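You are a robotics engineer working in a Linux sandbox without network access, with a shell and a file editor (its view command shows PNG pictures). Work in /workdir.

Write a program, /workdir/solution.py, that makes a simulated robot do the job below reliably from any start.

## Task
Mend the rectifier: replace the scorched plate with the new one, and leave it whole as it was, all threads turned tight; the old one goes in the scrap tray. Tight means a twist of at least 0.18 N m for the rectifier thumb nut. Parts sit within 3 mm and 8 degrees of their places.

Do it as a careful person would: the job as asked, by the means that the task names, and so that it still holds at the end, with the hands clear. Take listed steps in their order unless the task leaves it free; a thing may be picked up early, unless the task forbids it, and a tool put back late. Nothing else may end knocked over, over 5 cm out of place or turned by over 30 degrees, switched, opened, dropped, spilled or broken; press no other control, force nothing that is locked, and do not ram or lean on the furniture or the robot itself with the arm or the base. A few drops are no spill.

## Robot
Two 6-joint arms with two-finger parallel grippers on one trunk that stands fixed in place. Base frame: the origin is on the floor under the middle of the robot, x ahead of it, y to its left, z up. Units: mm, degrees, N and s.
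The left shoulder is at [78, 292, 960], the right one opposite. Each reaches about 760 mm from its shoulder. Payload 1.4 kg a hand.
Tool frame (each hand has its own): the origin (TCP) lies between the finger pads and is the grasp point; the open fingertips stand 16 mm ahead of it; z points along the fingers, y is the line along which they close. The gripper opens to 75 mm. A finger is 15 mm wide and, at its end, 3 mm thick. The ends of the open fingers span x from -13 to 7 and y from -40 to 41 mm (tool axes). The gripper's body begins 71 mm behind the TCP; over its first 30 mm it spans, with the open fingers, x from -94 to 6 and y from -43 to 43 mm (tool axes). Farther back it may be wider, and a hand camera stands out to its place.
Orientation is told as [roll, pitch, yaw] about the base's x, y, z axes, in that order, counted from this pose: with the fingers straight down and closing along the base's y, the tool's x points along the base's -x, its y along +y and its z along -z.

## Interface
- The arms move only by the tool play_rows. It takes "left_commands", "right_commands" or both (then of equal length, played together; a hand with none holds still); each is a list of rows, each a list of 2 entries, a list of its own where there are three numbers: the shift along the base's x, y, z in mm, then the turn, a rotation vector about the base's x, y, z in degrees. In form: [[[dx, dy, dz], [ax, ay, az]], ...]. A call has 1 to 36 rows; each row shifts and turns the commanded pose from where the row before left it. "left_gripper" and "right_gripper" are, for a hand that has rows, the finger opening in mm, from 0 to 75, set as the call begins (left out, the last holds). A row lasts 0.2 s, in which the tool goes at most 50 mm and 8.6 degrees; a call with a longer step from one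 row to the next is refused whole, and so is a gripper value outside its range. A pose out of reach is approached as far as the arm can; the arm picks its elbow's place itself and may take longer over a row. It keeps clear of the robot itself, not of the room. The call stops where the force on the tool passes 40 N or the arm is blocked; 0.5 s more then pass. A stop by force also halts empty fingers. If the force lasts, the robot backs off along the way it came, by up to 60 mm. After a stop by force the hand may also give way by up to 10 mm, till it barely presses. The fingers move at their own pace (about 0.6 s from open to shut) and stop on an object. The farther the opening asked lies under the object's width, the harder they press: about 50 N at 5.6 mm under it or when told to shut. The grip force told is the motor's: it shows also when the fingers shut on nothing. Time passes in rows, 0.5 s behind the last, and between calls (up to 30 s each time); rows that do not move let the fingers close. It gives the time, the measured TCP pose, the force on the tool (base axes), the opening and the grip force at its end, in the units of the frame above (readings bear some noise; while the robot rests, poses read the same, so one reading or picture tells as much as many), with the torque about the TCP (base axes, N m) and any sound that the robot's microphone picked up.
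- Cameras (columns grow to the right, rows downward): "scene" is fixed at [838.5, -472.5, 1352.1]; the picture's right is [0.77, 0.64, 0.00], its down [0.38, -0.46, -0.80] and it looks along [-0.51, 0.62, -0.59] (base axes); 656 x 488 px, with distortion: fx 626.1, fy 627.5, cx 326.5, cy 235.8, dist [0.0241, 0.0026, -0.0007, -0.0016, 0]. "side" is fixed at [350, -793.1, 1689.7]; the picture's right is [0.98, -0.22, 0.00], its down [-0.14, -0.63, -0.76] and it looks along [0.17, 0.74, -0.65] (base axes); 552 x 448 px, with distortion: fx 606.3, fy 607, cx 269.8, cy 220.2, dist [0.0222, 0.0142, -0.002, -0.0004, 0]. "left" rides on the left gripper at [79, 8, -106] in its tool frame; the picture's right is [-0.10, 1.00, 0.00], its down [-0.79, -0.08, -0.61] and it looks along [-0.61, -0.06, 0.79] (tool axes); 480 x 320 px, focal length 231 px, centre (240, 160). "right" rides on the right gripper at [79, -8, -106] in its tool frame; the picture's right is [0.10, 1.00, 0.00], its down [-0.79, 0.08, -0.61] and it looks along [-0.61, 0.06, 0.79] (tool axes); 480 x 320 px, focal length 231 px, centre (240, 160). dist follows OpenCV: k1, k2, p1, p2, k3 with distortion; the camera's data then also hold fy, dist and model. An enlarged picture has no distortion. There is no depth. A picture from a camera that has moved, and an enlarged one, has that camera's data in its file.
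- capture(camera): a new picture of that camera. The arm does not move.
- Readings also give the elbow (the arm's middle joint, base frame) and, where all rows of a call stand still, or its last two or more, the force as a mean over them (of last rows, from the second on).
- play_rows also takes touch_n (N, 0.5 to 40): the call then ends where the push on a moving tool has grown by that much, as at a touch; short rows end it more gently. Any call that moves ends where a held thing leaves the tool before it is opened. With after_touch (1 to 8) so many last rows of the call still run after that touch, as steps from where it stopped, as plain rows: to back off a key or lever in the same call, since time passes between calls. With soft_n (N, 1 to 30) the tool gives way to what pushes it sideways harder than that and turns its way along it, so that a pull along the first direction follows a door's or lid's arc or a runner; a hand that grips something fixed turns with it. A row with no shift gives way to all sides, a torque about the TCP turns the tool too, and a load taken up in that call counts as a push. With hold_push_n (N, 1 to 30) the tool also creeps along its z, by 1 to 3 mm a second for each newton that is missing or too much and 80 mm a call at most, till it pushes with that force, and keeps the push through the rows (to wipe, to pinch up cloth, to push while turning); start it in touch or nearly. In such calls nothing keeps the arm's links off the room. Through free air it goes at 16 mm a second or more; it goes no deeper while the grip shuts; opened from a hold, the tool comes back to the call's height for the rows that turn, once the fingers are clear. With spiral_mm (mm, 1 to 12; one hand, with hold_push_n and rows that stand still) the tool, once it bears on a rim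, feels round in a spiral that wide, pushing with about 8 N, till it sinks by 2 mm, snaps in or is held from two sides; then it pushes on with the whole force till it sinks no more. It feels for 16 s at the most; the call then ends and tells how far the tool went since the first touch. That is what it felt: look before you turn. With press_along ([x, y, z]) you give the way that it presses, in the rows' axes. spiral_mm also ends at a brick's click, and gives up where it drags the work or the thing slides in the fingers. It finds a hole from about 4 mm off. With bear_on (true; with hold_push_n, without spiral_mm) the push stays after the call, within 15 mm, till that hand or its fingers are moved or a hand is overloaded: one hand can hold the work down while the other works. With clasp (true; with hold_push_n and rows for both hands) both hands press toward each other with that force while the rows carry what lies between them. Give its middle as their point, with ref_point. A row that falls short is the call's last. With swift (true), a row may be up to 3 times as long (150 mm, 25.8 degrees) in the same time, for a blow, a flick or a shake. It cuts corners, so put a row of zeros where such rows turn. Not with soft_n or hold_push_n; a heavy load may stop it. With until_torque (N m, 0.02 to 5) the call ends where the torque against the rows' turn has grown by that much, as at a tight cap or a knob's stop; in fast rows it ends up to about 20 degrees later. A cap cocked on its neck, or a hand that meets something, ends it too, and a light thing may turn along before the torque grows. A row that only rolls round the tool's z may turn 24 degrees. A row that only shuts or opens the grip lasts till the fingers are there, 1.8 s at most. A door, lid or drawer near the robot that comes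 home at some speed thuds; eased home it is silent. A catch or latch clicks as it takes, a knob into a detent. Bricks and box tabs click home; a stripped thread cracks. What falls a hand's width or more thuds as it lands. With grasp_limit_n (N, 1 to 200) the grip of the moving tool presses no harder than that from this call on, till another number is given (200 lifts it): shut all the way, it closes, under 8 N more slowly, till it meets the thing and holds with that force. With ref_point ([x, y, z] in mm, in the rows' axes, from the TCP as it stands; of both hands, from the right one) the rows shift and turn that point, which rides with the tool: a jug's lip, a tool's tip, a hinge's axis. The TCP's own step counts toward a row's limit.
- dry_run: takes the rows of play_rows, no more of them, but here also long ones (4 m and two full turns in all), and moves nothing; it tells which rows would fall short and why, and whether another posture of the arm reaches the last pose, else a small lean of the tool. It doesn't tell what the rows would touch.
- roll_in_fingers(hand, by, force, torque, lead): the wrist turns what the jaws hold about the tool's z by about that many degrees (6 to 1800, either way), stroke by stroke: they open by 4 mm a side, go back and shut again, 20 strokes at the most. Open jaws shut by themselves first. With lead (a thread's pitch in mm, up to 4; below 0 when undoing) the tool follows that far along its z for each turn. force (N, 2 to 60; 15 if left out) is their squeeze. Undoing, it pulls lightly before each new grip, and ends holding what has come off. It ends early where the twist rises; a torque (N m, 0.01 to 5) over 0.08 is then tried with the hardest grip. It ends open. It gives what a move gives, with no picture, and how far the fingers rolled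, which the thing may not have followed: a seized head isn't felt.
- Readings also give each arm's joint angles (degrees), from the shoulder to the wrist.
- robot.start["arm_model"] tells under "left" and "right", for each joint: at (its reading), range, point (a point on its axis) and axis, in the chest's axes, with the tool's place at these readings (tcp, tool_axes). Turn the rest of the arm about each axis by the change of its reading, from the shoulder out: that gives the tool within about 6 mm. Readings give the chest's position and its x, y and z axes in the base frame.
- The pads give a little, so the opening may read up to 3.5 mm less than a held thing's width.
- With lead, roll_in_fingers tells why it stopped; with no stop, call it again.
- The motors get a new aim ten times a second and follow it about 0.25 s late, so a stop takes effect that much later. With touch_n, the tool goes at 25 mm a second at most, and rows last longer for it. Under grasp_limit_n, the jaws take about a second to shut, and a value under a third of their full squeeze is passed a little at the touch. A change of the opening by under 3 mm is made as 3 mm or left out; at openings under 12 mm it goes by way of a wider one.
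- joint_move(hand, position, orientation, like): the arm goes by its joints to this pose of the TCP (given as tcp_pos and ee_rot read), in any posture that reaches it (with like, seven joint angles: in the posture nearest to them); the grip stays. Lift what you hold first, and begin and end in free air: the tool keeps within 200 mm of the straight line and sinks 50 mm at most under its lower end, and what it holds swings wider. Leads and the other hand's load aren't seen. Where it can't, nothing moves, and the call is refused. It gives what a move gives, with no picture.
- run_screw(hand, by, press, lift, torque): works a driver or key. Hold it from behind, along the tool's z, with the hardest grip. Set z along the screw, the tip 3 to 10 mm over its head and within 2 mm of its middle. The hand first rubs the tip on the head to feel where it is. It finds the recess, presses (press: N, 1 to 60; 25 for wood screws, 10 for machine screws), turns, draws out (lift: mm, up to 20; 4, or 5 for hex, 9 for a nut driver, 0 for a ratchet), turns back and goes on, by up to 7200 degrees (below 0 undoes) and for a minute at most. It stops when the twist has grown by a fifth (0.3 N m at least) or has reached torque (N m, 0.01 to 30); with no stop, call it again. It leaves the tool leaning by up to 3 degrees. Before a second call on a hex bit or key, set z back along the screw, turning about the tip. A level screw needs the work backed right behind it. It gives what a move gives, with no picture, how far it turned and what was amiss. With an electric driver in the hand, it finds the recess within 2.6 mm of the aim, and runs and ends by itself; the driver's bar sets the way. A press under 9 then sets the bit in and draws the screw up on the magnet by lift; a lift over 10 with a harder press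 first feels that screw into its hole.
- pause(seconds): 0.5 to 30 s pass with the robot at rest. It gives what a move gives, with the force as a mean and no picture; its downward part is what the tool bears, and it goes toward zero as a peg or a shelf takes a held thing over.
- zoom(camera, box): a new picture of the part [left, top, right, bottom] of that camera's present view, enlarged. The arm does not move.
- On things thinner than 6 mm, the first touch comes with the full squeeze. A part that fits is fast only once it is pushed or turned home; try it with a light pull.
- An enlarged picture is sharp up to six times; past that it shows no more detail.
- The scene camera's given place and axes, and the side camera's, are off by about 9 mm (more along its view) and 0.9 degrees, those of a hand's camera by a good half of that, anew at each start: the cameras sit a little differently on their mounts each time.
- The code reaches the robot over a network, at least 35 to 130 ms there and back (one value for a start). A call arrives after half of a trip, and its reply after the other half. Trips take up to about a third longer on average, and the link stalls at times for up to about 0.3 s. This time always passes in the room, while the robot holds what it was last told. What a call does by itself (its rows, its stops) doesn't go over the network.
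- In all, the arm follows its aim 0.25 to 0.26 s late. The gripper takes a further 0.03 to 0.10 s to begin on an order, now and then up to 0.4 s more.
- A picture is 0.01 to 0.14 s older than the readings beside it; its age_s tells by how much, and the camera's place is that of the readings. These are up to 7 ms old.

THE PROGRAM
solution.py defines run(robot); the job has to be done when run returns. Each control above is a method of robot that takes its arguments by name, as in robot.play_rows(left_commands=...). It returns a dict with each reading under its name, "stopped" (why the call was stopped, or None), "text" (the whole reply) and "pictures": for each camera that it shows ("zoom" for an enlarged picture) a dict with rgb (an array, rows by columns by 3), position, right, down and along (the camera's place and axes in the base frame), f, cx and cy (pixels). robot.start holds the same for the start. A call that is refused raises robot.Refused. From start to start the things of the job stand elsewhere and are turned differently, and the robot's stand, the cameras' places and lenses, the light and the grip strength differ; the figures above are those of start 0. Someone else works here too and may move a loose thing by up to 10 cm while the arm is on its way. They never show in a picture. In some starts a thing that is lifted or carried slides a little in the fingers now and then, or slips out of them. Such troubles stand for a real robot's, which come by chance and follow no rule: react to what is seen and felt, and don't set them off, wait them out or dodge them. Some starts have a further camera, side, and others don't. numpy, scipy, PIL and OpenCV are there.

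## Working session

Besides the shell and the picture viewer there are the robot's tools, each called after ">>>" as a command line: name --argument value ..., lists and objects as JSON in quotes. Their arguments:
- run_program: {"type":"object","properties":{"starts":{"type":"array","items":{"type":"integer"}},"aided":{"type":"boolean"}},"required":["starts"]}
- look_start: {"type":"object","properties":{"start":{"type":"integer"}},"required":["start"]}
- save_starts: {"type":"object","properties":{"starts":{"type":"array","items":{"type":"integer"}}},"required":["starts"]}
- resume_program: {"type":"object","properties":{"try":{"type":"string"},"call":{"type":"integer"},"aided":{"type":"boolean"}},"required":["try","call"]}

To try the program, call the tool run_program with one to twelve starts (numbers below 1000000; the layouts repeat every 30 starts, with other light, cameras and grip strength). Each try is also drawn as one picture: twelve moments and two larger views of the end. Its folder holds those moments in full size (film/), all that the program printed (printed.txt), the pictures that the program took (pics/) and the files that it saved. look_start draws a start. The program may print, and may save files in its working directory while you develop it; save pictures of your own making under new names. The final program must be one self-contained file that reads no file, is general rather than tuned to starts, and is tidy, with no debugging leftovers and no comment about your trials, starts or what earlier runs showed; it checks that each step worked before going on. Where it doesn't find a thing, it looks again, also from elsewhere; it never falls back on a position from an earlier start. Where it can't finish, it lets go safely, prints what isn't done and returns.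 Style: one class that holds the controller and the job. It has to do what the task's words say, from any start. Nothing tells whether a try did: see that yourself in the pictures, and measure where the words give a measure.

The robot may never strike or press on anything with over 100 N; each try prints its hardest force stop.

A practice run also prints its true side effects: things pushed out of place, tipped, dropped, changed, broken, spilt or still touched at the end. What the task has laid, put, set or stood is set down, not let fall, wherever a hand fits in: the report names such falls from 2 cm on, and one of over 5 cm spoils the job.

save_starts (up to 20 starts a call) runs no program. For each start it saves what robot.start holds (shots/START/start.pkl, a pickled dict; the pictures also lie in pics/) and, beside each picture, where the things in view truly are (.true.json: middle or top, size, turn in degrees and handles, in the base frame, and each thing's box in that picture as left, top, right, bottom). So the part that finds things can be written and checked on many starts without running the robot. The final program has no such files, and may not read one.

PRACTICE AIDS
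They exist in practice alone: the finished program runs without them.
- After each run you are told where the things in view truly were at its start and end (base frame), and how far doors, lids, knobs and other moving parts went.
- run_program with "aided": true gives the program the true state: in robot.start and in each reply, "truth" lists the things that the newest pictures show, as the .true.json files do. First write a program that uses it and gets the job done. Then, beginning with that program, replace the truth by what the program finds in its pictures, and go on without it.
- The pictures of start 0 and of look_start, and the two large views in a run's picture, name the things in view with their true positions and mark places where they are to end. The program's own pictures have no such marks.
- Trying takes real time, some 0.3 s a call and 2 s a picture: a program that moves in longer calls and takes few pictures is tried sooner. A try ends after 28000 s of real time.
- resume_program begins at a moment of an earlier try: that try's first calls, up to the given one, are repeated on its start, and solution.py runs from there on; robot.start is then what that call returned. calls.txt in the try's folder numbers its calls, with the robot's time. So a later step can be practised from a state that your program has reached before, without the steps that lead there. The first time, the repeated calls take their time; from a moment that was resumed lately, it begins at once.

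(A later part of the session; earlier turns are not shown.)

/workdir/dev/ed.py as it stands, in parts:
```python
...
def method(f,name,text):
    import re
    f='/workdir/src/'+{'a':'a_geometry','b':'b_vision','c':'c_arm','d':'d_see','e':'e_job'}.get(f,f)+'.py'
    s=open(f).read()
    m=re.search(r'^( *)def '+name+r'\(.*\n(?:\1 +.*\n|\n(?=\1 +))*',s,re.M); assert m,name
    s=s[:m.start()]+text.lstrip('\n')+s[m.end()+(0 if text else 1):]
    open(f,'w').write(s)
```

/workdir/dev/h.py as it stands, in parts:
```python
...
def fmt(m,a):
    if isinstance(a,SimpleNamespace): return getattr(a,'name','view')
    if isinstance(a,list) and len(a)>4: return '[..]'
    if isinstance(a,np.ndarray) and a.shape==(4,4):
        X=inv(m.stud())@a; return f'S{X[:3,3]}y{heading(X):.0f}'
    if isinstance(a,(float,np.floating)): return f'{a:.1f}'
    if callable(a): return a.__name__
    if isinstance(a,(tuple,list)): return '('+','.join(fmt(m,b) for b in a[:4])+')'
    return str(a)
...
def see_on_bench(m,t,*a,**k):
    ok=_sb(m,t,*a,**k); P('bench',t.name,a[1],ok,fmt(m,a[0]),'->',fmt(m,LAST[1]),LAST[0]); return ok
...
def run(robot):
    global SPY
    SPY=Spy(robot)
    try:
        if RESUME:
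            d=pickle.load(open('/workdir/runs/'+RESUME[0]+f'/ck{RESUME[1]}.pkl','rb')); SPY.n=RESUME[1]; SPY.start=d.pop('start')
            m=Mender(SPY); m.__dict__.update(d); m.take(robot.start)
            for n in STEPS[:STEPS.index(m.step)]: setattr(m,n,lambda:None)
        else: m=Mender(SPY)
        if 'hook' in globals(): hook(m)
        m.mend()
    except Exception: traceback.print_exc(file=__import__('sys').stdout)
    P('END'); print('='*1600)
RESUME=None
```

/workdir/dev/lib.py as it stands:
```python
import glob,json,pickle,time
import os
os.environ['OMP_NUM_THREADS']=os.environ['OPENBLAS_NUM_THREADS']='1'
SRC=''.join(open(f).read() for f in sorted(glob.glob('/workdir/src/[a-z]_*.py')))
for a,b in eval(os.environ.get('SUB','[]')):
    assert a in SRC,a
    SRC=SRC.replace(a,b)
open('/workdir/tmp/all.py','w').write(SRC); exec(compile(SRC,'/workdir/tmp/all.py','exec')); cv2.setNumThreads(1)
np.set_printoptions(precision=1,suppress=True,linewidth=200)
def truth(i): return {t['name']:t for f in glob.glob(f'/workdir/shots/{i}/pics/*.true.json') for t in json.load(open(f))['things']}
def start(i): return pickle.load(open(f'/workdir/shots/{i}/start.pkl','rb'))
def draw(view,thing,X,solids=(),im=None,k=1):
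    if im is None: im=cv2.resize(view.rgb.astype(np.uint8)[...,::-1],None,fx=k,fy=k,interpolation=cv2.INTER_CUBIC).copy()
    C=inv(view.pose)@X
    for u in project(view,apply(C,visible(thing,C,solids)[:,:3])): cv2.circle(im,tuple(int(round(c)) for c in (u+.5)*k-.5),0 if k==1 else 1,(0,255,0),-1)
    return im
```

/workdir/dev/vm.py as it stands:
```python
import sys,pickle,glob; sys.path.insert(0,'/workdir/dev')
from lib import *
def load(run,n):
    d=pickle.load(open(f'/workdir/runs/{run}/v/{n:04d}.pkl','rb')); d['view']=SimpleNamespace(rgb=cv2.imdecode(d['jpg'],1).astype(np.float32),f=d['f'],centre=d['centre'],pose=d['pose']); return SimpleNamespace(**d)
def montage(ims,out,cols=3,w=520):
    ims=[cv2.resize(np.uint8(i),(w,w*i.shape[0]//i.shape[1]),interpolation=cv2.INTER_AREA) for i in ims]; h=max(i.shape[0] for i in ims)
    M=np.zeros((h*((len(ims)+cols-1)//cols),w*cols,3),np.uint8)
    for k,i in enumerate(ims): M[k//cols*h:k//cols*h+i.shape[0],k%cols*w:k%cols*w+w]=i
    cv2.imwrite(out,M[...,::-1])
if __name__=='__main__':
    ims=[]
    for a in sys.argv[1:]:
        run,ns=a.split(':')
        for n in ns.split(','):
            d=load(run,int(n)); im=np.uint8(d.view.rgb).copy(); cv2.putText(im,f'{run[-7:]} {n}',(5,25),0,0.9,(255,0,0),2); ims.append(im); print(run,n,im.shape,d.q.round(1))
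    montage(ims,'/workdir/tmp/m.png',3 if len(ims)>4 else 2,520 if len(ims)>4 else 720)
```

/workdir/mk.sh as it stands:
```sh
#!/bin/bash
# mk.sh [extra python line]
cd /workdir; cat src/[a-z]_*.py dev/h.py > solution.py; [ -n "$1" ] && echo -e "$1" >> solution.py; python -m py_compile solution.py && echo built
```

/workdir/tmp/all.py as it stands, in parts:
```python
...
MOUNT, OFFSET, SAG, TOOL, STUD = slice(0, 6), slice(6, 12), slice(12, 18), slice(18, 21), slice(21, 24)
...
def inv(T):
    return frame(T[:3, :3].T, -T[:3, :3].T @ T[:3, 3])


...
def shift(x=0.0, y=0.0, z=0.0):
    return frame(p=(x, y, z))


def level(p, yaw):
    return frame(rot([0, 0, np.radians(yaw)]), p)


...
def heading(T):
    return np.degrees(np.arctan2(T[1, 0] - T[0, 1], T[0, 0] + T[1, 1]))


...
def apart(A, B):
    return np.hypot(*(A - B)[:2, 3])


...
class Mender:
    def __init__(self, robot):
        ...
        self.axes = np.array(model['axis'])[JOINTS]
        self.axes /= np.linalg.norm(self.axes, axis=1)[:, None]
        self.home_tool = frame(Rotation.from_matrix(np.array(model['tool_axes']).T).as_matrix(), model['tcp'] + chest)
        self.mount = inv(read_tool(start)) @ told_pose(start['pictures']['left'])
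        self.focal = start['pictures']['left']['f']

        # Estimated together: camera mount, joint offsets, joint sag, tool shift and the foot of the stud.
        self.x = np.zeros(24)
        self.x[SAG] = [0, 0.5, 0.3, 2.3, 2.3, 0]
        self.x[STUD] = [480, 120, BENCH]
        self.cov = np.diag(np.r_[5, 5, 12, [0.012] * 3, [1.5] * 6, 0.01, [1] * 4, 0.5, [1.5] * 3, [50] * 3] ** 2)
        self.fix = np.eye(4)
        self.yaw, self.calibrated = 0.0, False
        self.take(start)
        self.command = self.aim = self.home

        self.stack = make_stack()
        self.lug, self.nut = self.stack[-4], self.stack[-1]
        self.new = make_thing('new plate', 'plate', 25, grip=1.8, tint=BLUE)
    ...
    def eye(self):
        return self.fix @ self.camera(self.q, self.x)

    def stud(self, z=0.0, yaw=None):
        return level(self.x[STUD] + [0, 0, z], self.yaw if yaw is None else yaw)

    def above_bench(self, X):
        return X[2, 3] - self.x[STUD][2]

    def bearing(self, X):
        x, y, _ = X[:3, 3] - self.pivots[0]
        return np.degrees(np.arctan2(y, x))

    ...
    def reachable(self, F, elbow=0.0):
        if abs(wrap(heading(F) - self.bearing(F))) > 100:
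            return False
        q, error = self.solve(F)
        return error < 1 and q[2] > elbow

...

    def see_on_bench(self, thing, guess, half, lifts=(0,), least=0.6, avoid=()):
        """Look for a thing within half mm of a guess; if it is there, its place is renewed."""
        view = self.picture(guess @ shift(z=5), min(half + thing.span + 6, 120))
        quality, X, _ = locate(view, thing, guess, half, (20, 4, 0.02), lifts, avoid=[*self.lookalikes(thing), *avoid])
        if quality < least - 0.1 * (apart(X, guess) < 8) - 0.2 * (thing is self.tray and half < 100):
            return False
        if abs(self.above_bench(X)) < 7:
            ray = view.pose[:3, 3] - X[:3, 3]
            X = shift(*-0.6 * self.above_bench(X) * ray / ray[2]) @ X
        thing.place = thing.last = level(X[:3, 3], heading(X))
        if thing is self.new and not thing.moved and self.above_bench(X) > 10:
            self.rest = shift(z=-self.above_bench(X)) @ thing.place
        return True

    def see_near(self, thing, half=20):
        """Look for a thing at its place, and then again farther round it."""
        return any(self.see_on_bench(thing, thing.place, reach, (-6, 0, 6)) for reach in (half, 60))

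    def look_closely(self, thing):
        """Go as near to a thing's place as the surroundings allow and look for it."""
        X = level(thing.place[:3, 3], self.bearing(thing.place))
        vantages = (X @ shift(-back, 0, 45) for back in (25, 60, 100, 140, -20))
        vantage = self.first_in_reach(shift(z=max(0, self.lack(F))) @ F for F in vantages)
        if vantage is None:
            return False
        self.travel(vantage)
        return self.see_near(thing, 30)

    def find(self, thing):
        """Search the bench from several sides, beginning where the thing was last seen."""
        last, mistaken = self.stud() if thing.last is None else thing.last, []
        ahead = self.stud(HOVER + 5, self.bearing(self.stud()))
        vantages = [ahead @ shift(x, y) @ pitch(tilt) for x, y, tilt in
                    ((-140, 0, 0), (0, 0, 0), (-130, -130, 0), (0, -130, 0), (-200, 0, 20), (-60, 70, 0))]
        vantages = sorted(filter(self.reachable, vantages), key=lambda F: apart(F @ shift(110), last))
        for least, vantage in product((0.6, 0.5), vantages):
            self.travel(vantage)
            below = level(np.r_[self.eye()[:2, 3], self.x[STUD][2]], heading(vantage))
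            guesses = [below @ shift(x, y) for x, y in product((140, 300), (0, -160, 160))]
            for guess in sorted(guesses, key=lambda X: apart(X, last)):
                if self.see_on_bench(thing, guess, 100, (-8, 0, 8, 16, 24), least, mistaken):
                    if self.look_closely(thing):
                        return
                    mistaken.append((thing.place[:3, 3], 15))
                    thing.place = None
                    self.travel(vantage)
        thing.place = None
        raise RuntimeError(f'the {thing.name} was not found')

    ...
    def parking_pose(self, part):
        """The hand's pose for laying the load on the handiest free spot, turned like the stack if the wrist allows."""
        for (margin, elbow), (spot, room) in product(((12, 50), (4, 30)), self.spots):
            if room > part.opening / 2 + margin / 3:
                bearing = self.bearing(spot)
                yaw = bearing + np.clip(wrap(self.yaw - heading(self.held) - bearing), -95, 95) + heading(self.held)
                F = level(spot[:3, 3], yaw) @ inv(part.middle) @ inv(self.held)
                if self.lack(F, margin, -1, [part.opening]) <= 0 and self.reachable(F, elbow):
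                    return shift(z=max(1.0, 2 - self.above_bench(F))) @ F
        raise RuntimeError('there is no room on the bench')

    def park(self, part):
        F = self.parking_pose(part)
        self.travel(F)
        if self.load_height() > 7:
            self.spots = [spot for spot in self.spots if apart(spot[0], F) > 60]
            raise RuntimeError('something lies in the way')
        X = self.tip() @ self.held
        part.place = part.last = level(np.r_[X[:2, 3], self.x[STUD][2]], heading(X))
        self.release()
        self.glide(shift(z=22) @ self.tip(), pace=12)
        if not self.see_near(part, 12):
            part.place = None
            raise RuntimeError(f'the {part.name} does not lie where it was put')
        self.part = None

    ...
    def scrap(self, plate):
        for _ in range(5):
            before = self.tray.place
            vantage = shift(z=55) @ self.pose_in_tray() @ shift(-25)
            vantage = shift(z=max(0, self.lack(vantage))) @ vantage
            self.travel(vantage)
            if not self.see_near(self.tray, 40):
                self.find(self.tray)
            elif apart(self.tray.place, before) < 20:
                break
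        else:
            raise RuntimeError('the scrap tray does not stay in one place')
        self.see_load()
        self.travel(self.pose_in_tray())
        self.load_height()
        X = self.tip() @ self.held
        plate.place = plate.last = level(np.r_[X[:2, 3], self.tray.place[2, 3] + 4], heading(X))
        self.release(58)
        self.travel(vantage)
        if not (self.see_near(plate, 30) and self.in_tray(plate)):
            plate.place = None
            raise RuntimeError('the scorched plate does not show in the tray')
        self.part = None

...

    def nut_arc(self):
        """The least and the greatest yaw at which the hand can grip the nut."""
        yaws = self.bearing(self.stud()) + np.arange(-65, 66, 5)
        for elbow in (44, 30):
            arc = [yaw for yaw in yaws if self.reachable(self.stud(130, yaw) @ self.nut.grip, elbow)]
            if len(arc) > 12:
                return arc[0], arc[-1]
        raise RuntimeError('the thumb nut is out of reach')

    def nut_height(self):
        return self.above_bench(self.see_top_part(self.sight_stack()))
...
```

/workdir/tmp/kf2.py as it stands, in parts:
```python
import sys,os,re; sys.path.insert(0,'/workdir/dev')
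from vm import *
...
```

```bash
cd /workdir && python - <<'E'
import sys; sys.path.insert(0,'/workdir/dev'); from ed import *
sub('c',("self.x[SAG] = [0, 0.5, 0.3, 2.3, 2.3, 0]","self.x[SAG] = [0, 0.4, 0.1, 1.9, 2.4, 0]"),
 ("self.cov = np.diag(np.r_[5, 5, 12, [0.012] * 3, [1.5] * 6, 0.01, [1] * 4, 0.5, [1.5] * 3, [50] * 3] ** 2)",
  "self.cov = np.diag(np.repeat([5, 12, 0.012, 0.5, 3, 0.5, 1.5, 50], [2, 1, 3, 3, 3, 6, 3, 3]) ** 2)"),
 ("    def above_bench(self, X):","    def on_bench(self, X, yaw):\n        return level(np.r_[X[:2, 3], self.x[STUD][2]], yaw)\n\n    def above_bench(self, X):"))
sub('d',("if quality < least - 0.1 * (apart(X, guess) < 8) - 0.2 * (thing is self.tray and half < 100):","if quality < least - 0.12 * (thing is self.tray):"),
 ("below = level(np.r_[self.eye()[:2, 3], self.x[STUD][2]], heading(vantage))","below = self.on_bench(self.eye(), heading(vantage))"),
 ("def look_closely(self, thing):","def look_closely(self, thing, least):"),("return self.see_near(thing, 30)","return self.see_near(thing, 30, least)"),
 ("if self.look_closely(thing):","if self.look_closely(thing, least):"))
method('d','see_near','''
    def see_near(self, thing, half=20, least=0.5):
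        """Look for a thing at its place, and then again farther round it."""
        guess, lifts = thing.place, (-6, 0, 6)
        return self.see_on_bench(thing, guess, half, lifts, least) or self.see_on_bench(thing, guess, 60, lifts, 0.6)
''')
sub('d',("def see_on_bench(self, thing, guess, half, lifts=(0,), least=0.6, avoid=()):","def see_on_bench(self, thing, guess, half, lifts, least, avoid=()):"))
sub('e',("F = level(spot[:3, 3], yaw) @ inv(part.middle)","F = self.on_bench(spot, yaw) @ inv(part.middle)"),
 ("part.place = part.last = level(np.r_[X[:2, 3], self.x[STUD][2]], heading(X))","part.place = part.last = self.on_bench(X, heading(X))"),
 ("plate.place = plate.last = level(np.r_[X[:2, 3], self.tray.place[2, 3] + 4], heading(X))","plate.place = plate.last = self.on_bench(X, heading(X)) @ shift(z=4)"))
method('e','nut_arc','''
    def nut_arc(self):
        """The least and the greatest yaw at which the hand can grip the nut, with the elbow well bent if possible."""
        yaws = self.bearing(self.stud()) + np.arange(-65, 66, 5)
        for elbow, least in ((44, 90), (37, 70), (30, 40)):
            arc = [yaw for yaw in yaws if self.reachable(self.stud(130, yaw) @ self.nut.grip, elbow)]
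            if arc and arc[-1] - arc[0] > least:
                return arc[0], arc[-1]
        raise RuntimeError('the thumb nut is out of reach')
''')
s=open('/workdir/dev/h.py').read()
s=s.replace("if isinstance(a,np.ndarray) and a.shape==(4,4):","if isinstance(a,np.ndarray) and a.shape==(4,4) and abs(a[:3,3]).max()<60: return f'G{a[:3,3]}y{heading(a):.0f}p{np.degrees(np.arcsin(a[0,2])):.0f}'\n    if isinstance(a,np.ndarray) and a.shape==(4,4):").replace("print('='*1600)","print('='*1300)")
open('/workdir/dev/h.py','w').write(s)
E
python tmp/t.py '[12,8]' && ./mk.sh
```

```text
12 v3 n668 [-64 -96] | [-64 -80][-104  -80][-24 -96][ -64 -144][-112 -144][-144  -80] tray tilt 20 z 13 j4 39 | 0 0 0 0 0 0 0 arc 80 8s
 8 v3 n861 [-32 -96] | [-48 -88][-88 -72][ -8 -96][-128  -88][ 48 -96][ -48 -136] tray tilt 26 z 15 j4 30 | 0 0 0 0 0 0 0 arc 100 10s
built
```

>>> run_program --starts '[43,61,64,66,67,68,69,70,74,77,80,81]' --aided true

```text
start 43: the program ran to its end; ended at 877 s after 394 calls; force stops 0; side effects: none; picture: runs/027_start43/film.png
truly, at the start (base frame, mm): black lug middle [468.0, 199.0, 776.0], turned -45.0 degrees; rectifier plate middle [477.0, 209.0, 784.0], turned -45.0 degrees; rectifier plate middle [477.0, 209.0, 800.0], turned -45.0 degrees; new plate middle [368.0, 311.0, 760.0], turned -45.0 degrees; rectifier plate middle [477.0, 209.0, 832.0], turned -45.0 degrees; red lug middle [468.0, 199.0, 840.0], turned -45.0 degrees; stack insulator middle [477.0, 209.0, 848.0], turned -45.0 degrees; pressure ring middle [477.0, 209.0, 856.0], turned -45.0 degrees; rectifier thumb nut middle [477.0, 209.0, 867.0], turned -45.0 degrees; scorched plate middle [477.0, 209.0, 816.0], turned -45.0 degrees; scrap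 top [593.0, 79.0, 744.0], turned -31.0 degrees; plate rest middle [368.0, 311.0, 751.0], turned -45.0 degrees; vacuum tube middle [407.0, 456.0, 785.0], turned -45.0 degrees; vacuum tube middle [442.0, 421.0, 787.0], turned -45.0 degrees; vacuum tube middle [477.0, 385.0, 789.0], turned -45.0 degrees; vacuum tube middle [513.0, 350.0, 785.0], turned -45.0 degrees
truly, at the end (base frame, mm): black lug middle [462.0, 199.0, 776.0], turned -48.0 degrees; rectifier plate middle [472.0, 209.0, 784.0], turned -48.0 degrees; rectifier plate middle [472.0, 209.0, 800.0], turned -48.0 degrees; new plate middle [473.0, 209.0, 816.0], turned -48.0 degrees; rectifier plate middle [472.0, 209.0, 832.0], turned -48.0 degrees; red lug middle [463.0, 200.0, 840.0], turned -47.0 degrees; stack insulator middle [473.0, 209.0, 848.0], turned -51.0 degrees; pressure ring middle [473.0, 209.0, 856.0], turned -42.0 degrees; rectifier thumb nut middle [472.0, 209.0, 867.0], turned -107.0 degrees; scorched plate middle [577.0, 72.0, 748.0], turned -23.0 degrees; scrap top [593.0, 79.0, 744.0], turned -31.0 degrees; plate rest middle [368.0, 311.0, 751.0], turned -45.0 degrees; rectifier block middle [472.0, 209.0, 809.0], turned -48.0 degrees; vacuum tube middle [477.0, 385.0, 789.0], turned -45.0 degrees; vacuum tube middle [513.0, 350.0, 785.0], turned -45.0 degrees; vacuum tube middle [442.0, 421.0, 787.0], turned -45.0 degrees
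truly, parts that move: winder spindle turns from 0 (shut) to 360 (open) degrees: 0 at the start, 0 to 0 on the way, 0 at the end; counter reset key slides from 0 (shut) to 2 (open) mm: -0 at the start, -0 to -0 on the way, -0 at the end; winder crank turns from 0 (shut) to 360 (open) degrees: 0 at the start, 0 to 0 on the way, 0 at the end
0.9 125.8]y-14 gap 24.8 F [-1.8, 0.0, 4.4] T 0.15
 382  852.8       twist 0.18 aim -21.5 is -20.0 tip S[ -3.9   1.2 125.7]y-20 gap 24.8 F [-3.9, -0.5, 3.9] T 0.17
 383  854.3       twist 0.26 aim -27.5 is -25.4 tip S[ -4.2   1.8 125.7]y-25 gap 24.8 F [-2.7, 0.0, 2.7] T 0.25
 384  856.1       twist 0.31 aim -33.5 is -30.9 tip S[ -4.    2.  125.7]y-31 gap 24.8 F [-2.2, 0.4, 3.9] T 0.3
 385  857.5     < tighten  -> False 
 386  861.1     tighten 120 53.5 -76.5 [..]
 388  863.7       twist 0.38 aim 90.5 is 92.8 tip S[ -0.1  -3.1 124.8]y93 gap 24.6 F [-1.4, -1.3, 3.9] T 0.38
 389  865.0     < tighten  -> True 
 390  866.0     < release 44 -> None tip S[  0.3  -3.5 125.2]y93 gap 43.6 F [-0.2, -0.1, -0.9] T 0.03
 390  866.0   inspect 
 392  871.4     stack [501.6 209.9 734.1] d [-0.4  0.6 -0.1] fix [ 0.2 -0.2 -0.3] yaw -43.0 (-1, 0, 1) q=0.84
 392  871.4     < see_on_stud view thumb nut -> S[  0.    0.  120.3]y-0 
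 393  871.4     insp plate 40 -4.6 q=0.67
 393  871.4     insp plate 56 -0.2 q=0.87
 393  871.4     insp new plate 72 -0.2 q=0.89
 393  871.4     insp plate 88 -0.8 q=0.91
 393  871.4     insp red lug 96 1.2 q=0.86
 393  871.4 withdraw 
The rectifier is mended.
 394  876.9 END
====================================================================================================================================================================================================================================================================================================================================================================================================================================================================================================================================================================================================================================================================================================================================================================================================================================================================================================================================================================================================================================================================================================================================================================================================================================================================================================================================================

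start 61: the program ran to its end; ended at 1007 s after 453 calls; force stops 0; side effects: none; picture: runs/027_start61/film.png
truly, at the start (base frame, mm): black lug middle [503.0, 93.0, 776.0], turned -45.0 degrees; rectifier plate middle [513.0, 103.0, 784.0], turned -45.0 degrees; rectifier plate middle [513.0, 103.0, 800.0], turned -45.0 degrees; new plate middle [403.0, 205.0, 760.0], turned -45.0 degrees; rectifier plate middle [513.0, 103.0, 832.0], turned -45.0 degrees; red lug middle [503.0, 93.0, 840.0], turned -45.0 degrees; stack insulator middle [513.0, 103.0, 848.0], turned -45.0 degrees; pressure ring middle [513.0, 103.0, 856.0], turned -45.0 degrees; rectifier thumb nut middle [513.0, 103.0, 867.0], turned -45.0 degrees; scorched plate middle [513.0, 103.0, 816.0], turned -45.0 degrees; scrap top [551.0, -53.0, 744.0], turned -32.0 degrees; plate rest middle [403.0, 205.0, 751.0], turned -45.0 degrees; vacuum tube middle [442.0, 350.0, 785.0], turned -45.0 degrees; vacuum tube middle [477.0, 315.0, 787.0], turned -45.0 degrees; vacuum tube middle [513.0, 280.0, 789.0], turned -45.0 degrees; vacuum tube middle [548.0, 244.0, 785.0], turned -45.0 degrees
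truly, at the end (base frame, mm): black lug middle [503.0, 93.0, 776.0], turned -45.0 degrees; rectifier plate middle [513.0, 103.0, 784.0], turned -45.0 degrees; rectifier plate middle [513.0, 103.0, 800.0], turned -45.0 degrees; new plate middle [512.0, 102.0, 816.0], turned -45.0 degrees; rectifier plate middle [512.0, 103.0, 832.0], turned 44.0 degrees; red lug middle [503.0, 94.0, 840.0], turned -47.0 degrees; stack insulator middle [513.0, 103.0, 848.0], turned -47.0 degrees; pressure ring middle [512.0, 103.0, 856.0], turned -44.0 degrees; rectifier thumb nut middle [513.0, 103.0, 867.0], turned -105.0 degrees; scorched plate middle [541.0, -35.0, 748.0], turned -38.0 degrees; scrap top [551.0, -53.0, 744.0], turned -32.0 degrees; plate rest middle [401.0, 205.0, 751.0], turned -45.0 degrees; rectifier block middle [513.0, 103.0, 809.0], turned -45.0 degrees; vacuum tube middle [513.0, 280.0, 789.0], turned -45.0 degrees; vacuum tube middle [477.0, 315.0, 787.0], turned -45.0 degrees; vacuum tube middle [548.0, 244.0, 785.0], turned -45.0 degrees
truly, parts that move: winder spindle turns from 0 (shut) to 360 (open) degrees: 0 at the start, 0 to 0 on the way, 0 at the end
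   1.6 125.2]y-32 gap 24.1 F [0.3, -0.5, 1.5] T 0.19
 441  982.6       twist 0.31 aim -40.3 is -38.0 tip S[ -2.1   0.9 124.4]y-38 gap 24.1 F [-2.1, -0.3, 4.0] T 0.31
 442  984.3       twist 0.27 aim -44.3 is -41.8 tip S[ -2.2   1.2 124.4]y-42 gap 24.1 F [0.2, -0.5, 5.4] T 0.27
 443  985.7     < tighten  -> False 
 444  989.4     tighten 120.7 41.1 -88.9 [..]
 446  992.3       twist 0.36 aim 79.7 is 81.7 tip S[ -0.7  -1.9 125. ]y82 gap 24.4 F [2.0, -1.2, 6.4] T 0.36
 447  994.1       twist 0.35 aim 73.7 is 76.1 tip S[ -0.8  -2.  124.6]y76 gap 24.1 F [-1.1, -0.8, 4.5] T 0.35
 448  995.6     < tighten  -> True 
 449  996.6     < release 44 -> None tip S[ -0.3  -2.4 125.5]y76 gap 44.1 F [0.2, -0.9, 1.1] T 0.01
 449  996.6   inspect 
 451 1001.4     stack [510.5  98.8 739.6] d [ 0.1  0.8 -0. ] fix [ 0.  -0.4 -0.6] yaw -44.6 (-1, 0, 1) q=0.88
 451 1001.4     < see_on_stud view thumb nut -> S[  0.    0.  120.3]y0 
 452 1001.4     insp plate 40 -0.3 q=0.74
 452 1001.4     insp plate 56 -0.0 q=0.85
 452 1001.4     insp new plate 72 0.1 q=0.84
 452 1001.4     insp plate 88 -0.5 q=0.87
 452 1001.4     insp red lug 96 -1.2 q=0.82
 452 1001.4 withdraw 
The rectifier is mended.
 453 1006.7 END
=================================================================================================================================================================================================================================================================================================================================================================================================================================================================================================================================================================================================================================================================================================================================================================================================================================================================================================================================================================================================================================================================================================================================================================================================================================================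===================================================================================================

start 64: the program ran to its end; ended at 1697 s after 774 calls; force stops 0; side effects: none; picture: runs/027_start64/film.png
truly, at the start (base frame, mm): black lug middle [503.0, 93.0, 776.0], turned -45.0 degrees; rectifier plate middle [513.0, 103.0, 784.0], turned -45.0 degrees; rectifier plate middle [513.0, 103.0, 800.0], turned -45.0 degrees; plate spacer middle [513.0, 103.0, 808.0], turned -45.0 degrees; new plate middle [403.0, 205.0, 760.0], turned -45.0 degrees; plate spacer middle [513.0, 103.0, 824.0], turned -45.0 degrees; rectifier plate middle [513.0, 103.0, 832.0], turned -45.0 degrees; red lug middle [503.0, 93.0, 840.0], turned -45.0 degrees; stack insulator middle [513.0, 103.0, 848.0], turned -45.0 degrees; pressure ring middle [513.0, 103.0, 856.0], turned -45.0 degrees; rectifier thumb nut middle [513.0, 103.0, 867.0], turned -45.0 degrees; scorched plate middle [513.0, 103.0, 816.0], turned -45.0 degrees; scrap top [566.0, -52.0, 744.0], turned -33.0 degrees; plate rest middle [403.0, 205.0, 751.0], turned -45.0 degrees; vacuum tube middle [477.0, 315.0, 787.0], turned -45.0 degrees; vacuum tube middle [442.0, 350.0, 785.0], turned -45.0 degrees
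truly, at the end (base frame, mm): black lug middle [502.0, 93.0, 776.0], turned -51.0 degrees; rectifier plate middle [512.0, 101.0, 784.0], turned -51.0 degrees; rectifier plate middle [512.0, 101.0, 800.0], turned -51.0 degrees; plate spacer middle [512.0, 101.0, 808.0], turned -51.0 degrees; new plate middle [512.0, 102.0, 816.0], turned -51.0 degrees; plate spacer middle [511.0, 101.0, 824.0], turned -46.0 degrees; rectifier plate middle [512.0, 102.0, 832.0], turned -48.0 degrees; red lug middle [502.0, 93.0, 840.0], turned -46.0 degrees; stack insulator middle [512.0, 102.0, 848.0], turned -34.0 degrees; pressure ring middle [511.0, 101.0, 856.0], turned -41.0 degrees; rectifier thumb nut middle [512.0, 101.0, 867.0], turned -47.0 degrees; scorched plate middle [557.0, -30.0, 748.0], turned -35.0 degrees; scrap top [566.0, -52.0, 744.0], turned -33.0 degrees; plate rest middle [402.0, 205.0, 751.0], turned -45.0 degrees; rectifier block middle [512.0, 101.0, 809.0], turned -51.0 degrees; vacuum tube middle [513.0, 280.0, 789.0], turned -45.0 degrees
S[ -1.5   0.3 122.4]y-38 gap 24.8 F [-0.8, 1.4, 2.5] T 0.15
 762 1674.2     < tighten  -> False 
 763 1677.8     tighten 120.4 42.7 -87.3 [..]
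 765 1680.6       twist 0.28 aim 83.3 is 85.3 tip S[  0.9  -3.4 124.7]y85 gap 24.6 F [0.3, -1.0, 4.0] T 0.28
 766 1682.2       twist 0.32 aim 77.3 is 79.6 tip S[  0.5  -3.2 124.6]y80 gap 24.6 F [-1.0, 0.0, 4.4] T 0.32
 767 1684.0       twist 0.37 aim 71.3 is 73.8 tip S[ -0.2  -2.7 124.2]y74 gap 24.6 F [-1.6, 0.1, 3.8] T 0.37
 768 1685.6       twist 0.57 aim 65.3 is 68.6 tip S[ -0.1  -3.  124.4]y69 gap 24.6 F [-0.2, -0.8, 4.5] T 0.57
 769 1687.0     < tighten  -> True 
 770 1688.0     < release 44 -> None tip S[ -1.3  -4.2 125.1]y69 gap 44.4 F [-0.8, 0.6, -0.3] T 0.02
 770 1688.0   inspect 
 772 1692.3     stack [509.8 113.6 739.8] d [-0.2 -0.6  0.1] fix [ 0.1  0.3 -0.1] yaw -46.6 (-1, 0, 1) q=0.92
 772 1692.3     < see_on_stud view thumb nut -> S[  0.    0.  120.5]y-0 
 773 1692.3     insp plate 40 -3.2 q=0.88
 773 1692.3     insp plate 56 0.0 q=0.89
 773 1692.3     insp new plate 72 -0.1 q=0.87
 773 1692.3     insp plate 88 2.3 q=0.91
 773 1692.3     insp red lug 96 5.5 q=0.84
 773 1692.3 withdraw 
The rectifier is mended.
 774 1697.3 END
====================================================================================================================================================================================================================================================================================================================================================================================================================================================================================================================================================================================================================================================================================================================================================================================================================================================================================================================================================================================================================================================================================================================================================================================================================================================================================================================================================

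start 66: the program ran to its end; ended at 895 s after 409 calls; force stops 0; side effects: none; picture: runs/027_start66/film.png
truly, at the start (base frame, mm): black lug middle [503.0, 164.0, 776.0], turned -45.0 degrees; rectifier plate middle [513.0, 173.0, 784.0], turned -45.0 degrees; plate spacer middle [513.0, 173.0, 792.0], turned -45.0 degrees; rectifier plate middle [513.0, 173.0, 800.0], turned -45.0 degrees; plate spacer middle [513.0, 173.0, 808.0], turned -45.0 degrees; new plate middle [403.0, 276.0, 760.0], turned -45.0 degrees; plate spacer middle [513.0, 173.0, 824.0], turned -45.0 degrees; rectifier plate middle [513.0, 173.0, 832.0], turned -45.0 degrees; red lug middle [503.0, 164.0, 840.0], turned -45.0 degrees; stack insulator middle [513.0, 173.0, 848.0], turned -45.0 degrees; pressure ring middle [513.0, 173.0, 856.0], turned -45.0 degrees; rectifier thumb nut middle [513.0, 173.0, 867.0], turned -45.0 degrees; scorched plate middle [513.0, 173.0, 816.0], turned -45.0 degrees; scrap top [649.0, 86.0, 744.0], turned -22.0 degrees; plate rest middle [403.0, 276.0, 751.0], turned -45.0 degrees; vacuum tube middle [477.0, 385.0, 787.0], turned -45.0 degrees
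truly, at the end (base frame, mm): black lug middle [503.0, 164.0, 776.0], turned -46.0 degrees; rectifier plate middle [513.0, 173.0, 784.0], turned -46.0 degrees; plate spacer middle [513.0, 173.0, 792.0], turned -46.0 degrees; rectifier plate middle [513.0, 173.0, 800.0], turned -46.0 degrees; plate spacer middle [513.0, 173.0, 808.0], turned -46.0 degrees; new plate middle [513.0, 173.0, 816.0], turned -46.0 degrees; plate spacer middle [513.0, 173.0, 824.0], turned -39.0 degrees; rectifier plate middle [512.0, 173.0, 832.0], turned -46.0 degrees; red lug middle [503.0, 164.0, 840.0], turned -46.0 degrees; stack insulator middle [512.0, 173.0, 848.0], turned -46.0 degrees; pressure ring middle [513.0, 174.0, 856.0], turned -40.0 degrees; rectifier thumb nut middle [513.0, 173.0, 867.0], turned -103.0 degrees; scorched plate middle [633.0, 78.0, 748.0], turned -11.0 degrees; scrap top [649.0, 86.0, 744.0], turned -22.0 degrees; plate rest middle [403.0, 276.0, 751.0], turned -45.0 degrees; rectifier block middle [513.0, 173.0, 809.0], turned -46.0 degrees
 -0.1] T 0.17
 399  877.1       twist 0.23 aim -12.2 is -10.4 tip S[ -1.7   0.8 126.3]y-10 gap 24.7 F [-2.3, -0.1, 3.2] T 0.23
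 400  878.9       twist 0.17 aim -18.2 is -16.1 tip S[ -1.7   1.5 126.4]y-16 gap 24.7 F [0.4, -0.7, 4.3] T 0.17
 401  880.5       twist 0.29 aim -24.2 is -21.8 tip S[ -1.8   1.9 126.4]y-22 gap 24.7 F [-1.7, -0.7, 3.3] T 0.29
 402  882.1       twist 0.31 aim -30.2 is -27.6 tip S[ -2.    2.2 126.5]y-28 gap 24.7 F [-2.3, -0.7, 3.4] T 0.3
 403  883.9       twist 0.38 aim -36.2 is -33.3 tip S[ -2.    2.6 126.5]y-33 gap 24.7 F [-0.4, -0.7, 4.4] T 0.38
 404  885.3     < tighten  -> True 
 405  886.2     < release 44 -> None tip S[ -2.7   2.  127.5]y-33 gap 43.7 F [-3.1, 0.9, -1.0] T 0.01
 405  886.2   inspect 
 407  889.5     stack [518.3 170.2 736.9] d [-0.1 -0.2  0.1] fix [ 0.   0.1 -0.6] yaw -44.4 (-1, 0, 1) q=0.93
 407  889.5     < see_on_stud view thumb nut -> S[  0.    0.  120.2]y0 
 408  889.5     insp plate 40 -20.4 q=0.14
 408  889.5     insp plate 56 -1.4 q=0.91
 408  889.5     insp new plate 72 -0.1 q=0.89
 408  889.5     insp plate 88 -0.4 q=0.93
 408  889.5     insp red lug 96 0.7 q=0.88
 408  889.5 withdraw 
The rectifier is mended.
 409  894.6 END
====================================================================================================================================================================================================================================================================================================================================================================================================================================================================================================================================================================================================================================================================================================================================================================================================================================================================================================================================================================================================================================================================================================================================================================================================================================================================================================================================================

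start 67: the program ran to its end; ended at 1657 s after 740 calls; force stops 0; side effects: none; picture: runs/027_start67/film.png
truly, at the start (base frame, mm): black lug middle [503.0, 164.0, 776.0], turned -45.0 degrees; rectifier plate middle [513.0, 173.0, 784.0], turned -45.0 degrees; rectifier plate middle [513.0, 173.0, 800.0], turned -45.0 degrees; new plate middle [403.0, 276.0, 760.0], turned -45.0 degrees; rectifier plate middle [513.0, 173.0, 832.0], turned -45.0 degrees; red lug middle [503.0, 164.0, 840.0], turned -45.0 degrees; stack insulator middle [513.0, 173.0, 848.0], turned -45.0 degrees; pressure ring middle [513.0, 173.0, 856.0], turned -45.0 degrees; rectifier thumb nut middle [513.0, 173.0, 867.0], turned -45.0 degrees; scorched plate middle [513.0, 173.0, 816.0], turned -45.0 degrees; scrap top [632.0, 92.0, 744.0], turned -32.0 degrees; plate rest middle [403.0, 276.0, 751.0], turned -45.0 degrees; vacuum tube middle [477.0, 386.0, 787.0], turned -45.0 degrees; vacuum tube middle [513.0, 350.0, 789.0], turned -45.0 degrees; vacuum tube middle [442.0, 421.0, 785.0], turned -45.0 degrees; rectifier block middle [513.0, 173.0, 809.0], turned -45.0 degrees
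truly, at the end (base frame, mm): black lug middle [503.0, 167.0, 776.0], turned -45.0 degrees; rectifier plate middle [513.0, 176.0, 784.0], turned -45.0 degrees; rectifier plate middle [513.0, 176.0, 800.0], turned -45.0 degrees; new plate middle [513.0, 176.0, 816.0], turned -45.0 degrees; rectifier plate middle [513.0, 176.0, 832.0], turned -48.0 degrees; red lug middle [503.0, 167.0, 840.0], turned -48.0 degrees; stack insulator middle [513.0, 176.0, 848.0], turned -52.0 degrees; pressure ring middle [513.0, 176.0, 856.0], turned -41.0 degrees; rectifier thumb nut middle [512.0, 176.0, 867.0], turned -167.0 degrees; scorched plate middle [625.0, 89.0, 748.0], turned -12.0 degrees; scrap top [632.0, 92.0, 744.0], turned -32.0 degrees; plate rest middle [402.0, 276.0, 751.0], turned -45.0 degrees; rectifier block middle [512.0, 176.0, 809.0], turned -45.0 degrees; vacuum tube middle [513.0, 350.0, 789.0], turned -45.0 degrees; vacuum tube middle [548.0, 315.0, 785.0], turned -45.0 degrees; vacuum tube middle [477.0, 386.0, 787.0], turned -45.0 degrees
truly, parts that move: winder spindle turns from 0 (shut) to 360 (open) degrees: 0 at the start, 0 to 0 on the way, 0 at the end; counter reset key slides from 0 (shut) to 2 (open) mm: -0 at the start, -0 to -0 on the way, -0 at the end
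ist 0.24 aim -31.6 is -27.2 tip S[ -3.6   1.5 125.6]y-27 gap 24.8 F [-0.3, 0.0, 4.3] T 0.24
 729 1635.7       twist 0.36 aim -35.6 is -31.1 tip S[ -3.5   1.6 125.6]y-31 gap 24.8 F [-0.4, -0.6, 4.1] T 0.36
 730 1637.0     < tighten  -> False 
 732 1640.5     stack [500.6 186.4 738.8] d [ 0.   1.1 -0. ] fix [-0.  -0.6 -0.3] yaw -43.9 (-1, 0, 1) q=0.94
 732 1640.5     < see_on_stud view thumb nut -> S[  0.    0.  120.2]y0 
 732 1640.5     tighten 120.2 50.4 -79.6 [..]
 734 1644.1       twist 0.35 aim 88.4 is 92.7 tip S[ -1.1  -2.5 125.9]y93 gap 24.6 F [-1.4, 0.0, 4.6] T 0.35
 735 1645.5     < tighten  -> True 
 736 1646.5     < release 44 -> None tip S[ -0.4  -3.2 127. ]y94 gap 43.6 F [-1.0, -0.6, -0.1] T -0.01
 736 1646.5   inspect 
 738 1651.8     stack [500.4 187.3 738.8] d [-0.2  0.9 -0.1] fix [ 0.1 -0.4 -0.5] yaw -43.9 (-1, 0, 1) q=0.91
 738 1651.8     < see_on_stud view thumb nut -> S[  0.    0.  120.1]y0 
 739 1651.8     insp plate 40 0.3 q=0.88
 739 1651.8     insp plate 56 0.1 q=0.88
 739 1651.8     insp new plate 72 0.0 q=0.86
 739 1651.8     insp plate 88 -3.0 q=0.91
 739 1651.8     insp red lug 96 -1.8 q=0.90
 739 1651.8 withdraw 
The rectifier is mended.
 740 1656.5 END
=================================================================================================================================================================================================================================================================================================================================================================================================================================================================================================================================================================================================================================================================================================================================================================================================================================================================================================================================================================================================================================================================================================================================================================================================================================================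===================================================================================================

start 68: the program ran to its end; ended at 1019 s after 471 calls; force stops 0; side effects: none; picture: runs/027_start68/film.png
truly, at the start (base frame, mm): black lug middle [538.0, 128.0, 776.0], turned -45.0 degrees; rectifier plate middle [548.0, 138.0, 784.0], turned -45.0 degrees; rectifier plate middle [548.0, 138.0, 800.0], turned -45.0 degrees; new plate middle [438.0, 240.0, 760.0], turned -45.0 degrees; rectifier plate middle [548.0, 138.0, 832.0], turned -45.0 degrees; red lug middle [538.0, 128.0, 840.0], turned -45.0 degrees; stack insulator middle [548.0, 138.0, 848.0], turned -45.0 degrees; pressure ring middle [548.0, 138.0, 856.0], turned -45.0 degrees; rectifier thumb nut middle [548.0, 138.0, 867.0], turned -45.0 degrees; scorched plate middle [548.0, 138.0, 816.0], turned -45.0 degrees; scrap top [684.0, 31.0, 744.0], turned -50.0 degrees; plate rest middle [438.0, 240.0, 751.0], turned -45.0 degrees; vacuum tube middle [513.0, 350.0, 787.0], turned -45.0 degrees; vacuum tube middle [477.0, 385.0, 785.0], turned -45.0 degrees; vacuum tube middle [548.0, 315.0, 789.0], turned -45.0 degrees; rectifier block middle [548.0, 138.0, 809.0], turned -45.0 degrees
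truly, at the end (base frame, mm): black lug middle [538.0, 129.0, 776.0], turned -46.0 degrees; rectifier plate middle [548.0, 138.0, 784.0], turned -46.0 degrees; rectifier plate middle [548.0, 138.0, 800.0], turned -46.0 degrees; new plate middle [548.0, 138.0, 816.0], turned -46.0 degrees; rectifier plate middle [548.0, 138.0, 832.0], turned -44.0 degrees; red lug middle [539.0, 128.0, 840.0], turned -44.0 degrees; stack insulator middle [548.0, 138.0, 848.0], turned -48.0 degrees; pressure ring middle [548.0, 138.0, 856.0], turned -38.0 degrees; rectifier thumb nut middle [548.0, 138.0, 867.0], turned -107.0 degrees; scorched plate middle [671.0, 31.0, 748.0], turned -15.0 degrees; scrap top [684.0, 31.0, 744.0], turned -50.0 degrees; plate rest middle [436.0, 240.0, 751.0], turned -45.0 degrees; rectifier block middle [548.0, 138.0, 809.0], turned -46.0 degrees; vacuum tube middle [548.0, 315.0, 789.0], turned -45.0 degrees; vacuum tube middle [583.0, 279.0, 785.0], turned -45.0 degrees; vacuum tube middle [513.0, 350.0, 787.0], turned -45.0 degrees
truly, parts that move: winder spindle turns from 0 (shut) to 360 (open) degrees: 0 at the start, 0 to 0 on the way, 0 at the end; counter reset key slides from 0 (shut) to 2 (open) mm: -0 at the start, -0 to -0 on the way, -0 at the end; winder crank turns from 0 (shut) to 360 (open) degrees: 0 at the start, 0 to 0 on the way, 0 at the end
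  twist 0.26 aim -28.9 is -26.4 tip S[ -3.6  -0.3 122.6]y-26 gap 24.8 F [-1.7, 0.4, 2.8] T 0.26
 460  998.5     < tighten  -> False 
 462 1001.7     stack [553.  134.9 735.7] d [ 0.  -0.2 -0. ] fix [ 0.   0.1 -0.4] yaw -44.6 (-1, 0, 1) q=0.94
 462 1001.7     < see_on_stud view thumb nut -> S[  0.    0.  120.2]y-0 
 462 1001.7     tighten 120.2 36.5 -73.5 [..]
 464 1005.4       twist 0.34 aim 75.1 is 76.8 tip S[ -1.8  -4.9 123.2]y77 gap 24.2 F [2.2, -3.7, 8.3] T 0.32
 465 1007.0       twist 0.41 aim 69.1 is 71.6 tip S[ -2.1  -5.1 123.2]y72 gap 24.2 F [-0.1, -0.8, 5.6] T 0.41
 466 1008.4     < tighten  -> True 
 467 1009.4     < release 44 -> None tip S[  0.3  -4.4 127.1]y72 gap 44.2 F [-4.4, 1.7, -0.2] T 0.0
 467 1009.4   inspect 
 469 1014.1     stack [552.7 135.  735.7] d [-0.3  0.1 -0. ] fix [ 0.1 -0.1 -0. ] yaw -44.6 (-1, 0, 1) q=0.90
 469 1014.1     < see_on_stud view thumb nut -> S[  0.    0.  121.4]y0 
 470 1014.1     insp plate 40 38.7 q=0.07
 470 1014.1     insp plate 56 -0.5 q=0.37
 470 1014.1     insp new plate 72 -0.1 q=0.84
 470 1014.1     insp plate 88 1.1 q=0.89
 470 1014.1     insp red lug 96 1.8 q=0.86
 470 1014.1 withdraw 
The rectifier is mended.
 471 1019.3 END
=================================================================================================================================================================================================================================================================================================================================================================================================================================================================================================================================================================================================================================================================================================================================================================================================================================================================================================================================================================================================================================================================================================================================================================================================================================================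===================================================================================================

start 69: the program ran to its end; ended at 971 s after 449 calls; force stops 0; side effects: none; picture: runs/027_start69/film.png
truly, at the start (base frame, mm): black lug middle [503.0, 164.0, 776.0], turned -45.0 degrees; rectifier plate middle [513.0, 173.0, 784.0], turned -45.0 degrees; plate spacer middle [513.0, 173.0, 792.0], turned -45.0 degrees; rectifier plate middle [513.0, 173.0, 800.0], turned -45.0 degrees; plate spacer middle [513.0, 173.0, 808.0], turned -45.0 degrees; new plate middle [403.0, 276.0, 760.0], turned -45.0 degrees; plate spacer middle [513.0, 173.0, 824.0], turned -45.0 degrees; rectifier plate middle [513.0, 173.0, 832.0], turned -45.0 degrees; red lug middle [503.0, 164.0, 840.0], turned -45.0 degrees; stack insulator middle [513.0, 173.0, 848.0], turned -45.0 degrees; pressure ring middle [513.0, 173.0, 856.0], turned -45.0 degrees; rectifier thumb nut middle [513.0, 173.0, 867.0], turned -45.0 degrees; scorched plate middle [513.0, 173.0, 816.0], turned -45.0 degrees; scrap top [458.0, 66.0, 744.0], turned -43.0 degrees; plate rest middle [403.0, 276.0, 751.0], turned -45.0 degrees; scrap tray middle [458.0, 66.0, 751.0], turned -43.0 degrees
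truly, at the end (base frame, mm): black lug middle [503.0, 165.0, 776.0], turned -47.0 degrees; rectifier plate middle [513.0, 174.0, 784.0], turned -47.0 degrees; plate spacer middle [513.0, 174.0, 792.0], turned -47.0 degrees; rectifier plate middle [513.0, 174.0, 800.0], turned -47.0 degrees; plate spacer middle [513.0, 174.0, 808.0], turned -47.0 degrees; new plate middle [513.0, 174.0, 816.0], turned -47.0 degrees; plate spacer middle [513.0, 174.0, 824.0], turned -54.0 degrees; rectifier plate middle [513.0, 174.0, 832.0], turned -47.0 degrees; red lug middle [503.0, 165.0, 840.0], turned -48.0 degrees; stack insulator middle [513.0, 175.0, 848.0], turned -55.0 degrees; pressure ring middle [514.0, 175.0, 856.0], turned -33.0 degrees; rectifier thumb nut middle [513.0, 174.0, 867.0], turned -121.0 degrees; scorched plate middle [457.0, 68.0, 748.0], turned -31.0 degrees; scrap top [458.0, 66.0, 744.0], turned -43.0 degrees; plate rest middle [401.0, 275.0, 751.0], turned -45.0 degrees; rectifier block middle [513.0, 174.0, 809.0], turned -46.0 degrees
0, -0.3] T 0.15
 439  953.2       twist 0.23 aim -11.7 is -9.7 tip S[ -2.    0.5 124.1]y-10 gap 24.1 F [-1.5, -0.5, 4.2] T 0.23
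 440  954.8       twist 0.24 aim -17.7 is -15.3 tip S[ -2.1   0.6 124. ]y-15 gap 24.1 F [-1.1, -0.2, 4.0] T 0.24
 441  956.6       twist 0.28 aim -23.7 is -21.3 tip S[ -1.8   0.7 124. ]y-21 gap 24.1 F [-0.3, -0.7, 5.1] T 0.28
 442  958.4       twist 0.34 aim -29.7 is -26.6 tip S[ -1.8   1.  123.9]y-27 gap 24.2 F [-0.9, -0.3, 2.8] T 0.34
 443  960.1       twist 0.45 aim -35.7 is -32.3 tip S[ -2.1   2.  124.1]y-32 gap 24.2 F [0.6, -1.1, 4.5] T 0.45
 444  961.5     < tighten  -> True 
 445  962.5     < release 44 -> None tip S[ -2.4   2.3 124.5]y-32 gap 44.2 F [-0.6, 0.8, 0.1] T -0.02
 445  962.5   inspect 
 447  965.5     stack [512.4 168.5 738.4] d [-0.2 -0.2  0. ] fix [ 0.1  0.1 -0.6] yaw -45.3 (-1, 0, 1) q=0.90
 447  965.5     < see_on_stud view thumb nut -> S[  0.    0.  120.4]y0 
 448  965.5     insp plate 40 -1.2 q=0.78
 448  965.5     insp plate 56 -0.0 q=0.86
 448  965.5     insp new plate 72 0.1 q=0.86
 448  965.5     insp plate 88 -0.5 q=0.90
 448  965.5     insp red lug 96 0.3 q=0.79
 448  965.5 withdraw 
The rectifier is mended.
 449  970.7 END
====================================================================================================================================================================================================================================================================================================================================================================================================================================================================================================================================================================================================================================================================================================================================================================================================================================================================================================================================================================================================================================================================================================================================================================================================================================================================================================================================================

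start 70: the program ran to its end; ended at 4058 s after 1917 calls; force stops 1, the hardest at 40 N; side effects: none; picture: runs/027_start70/film.png
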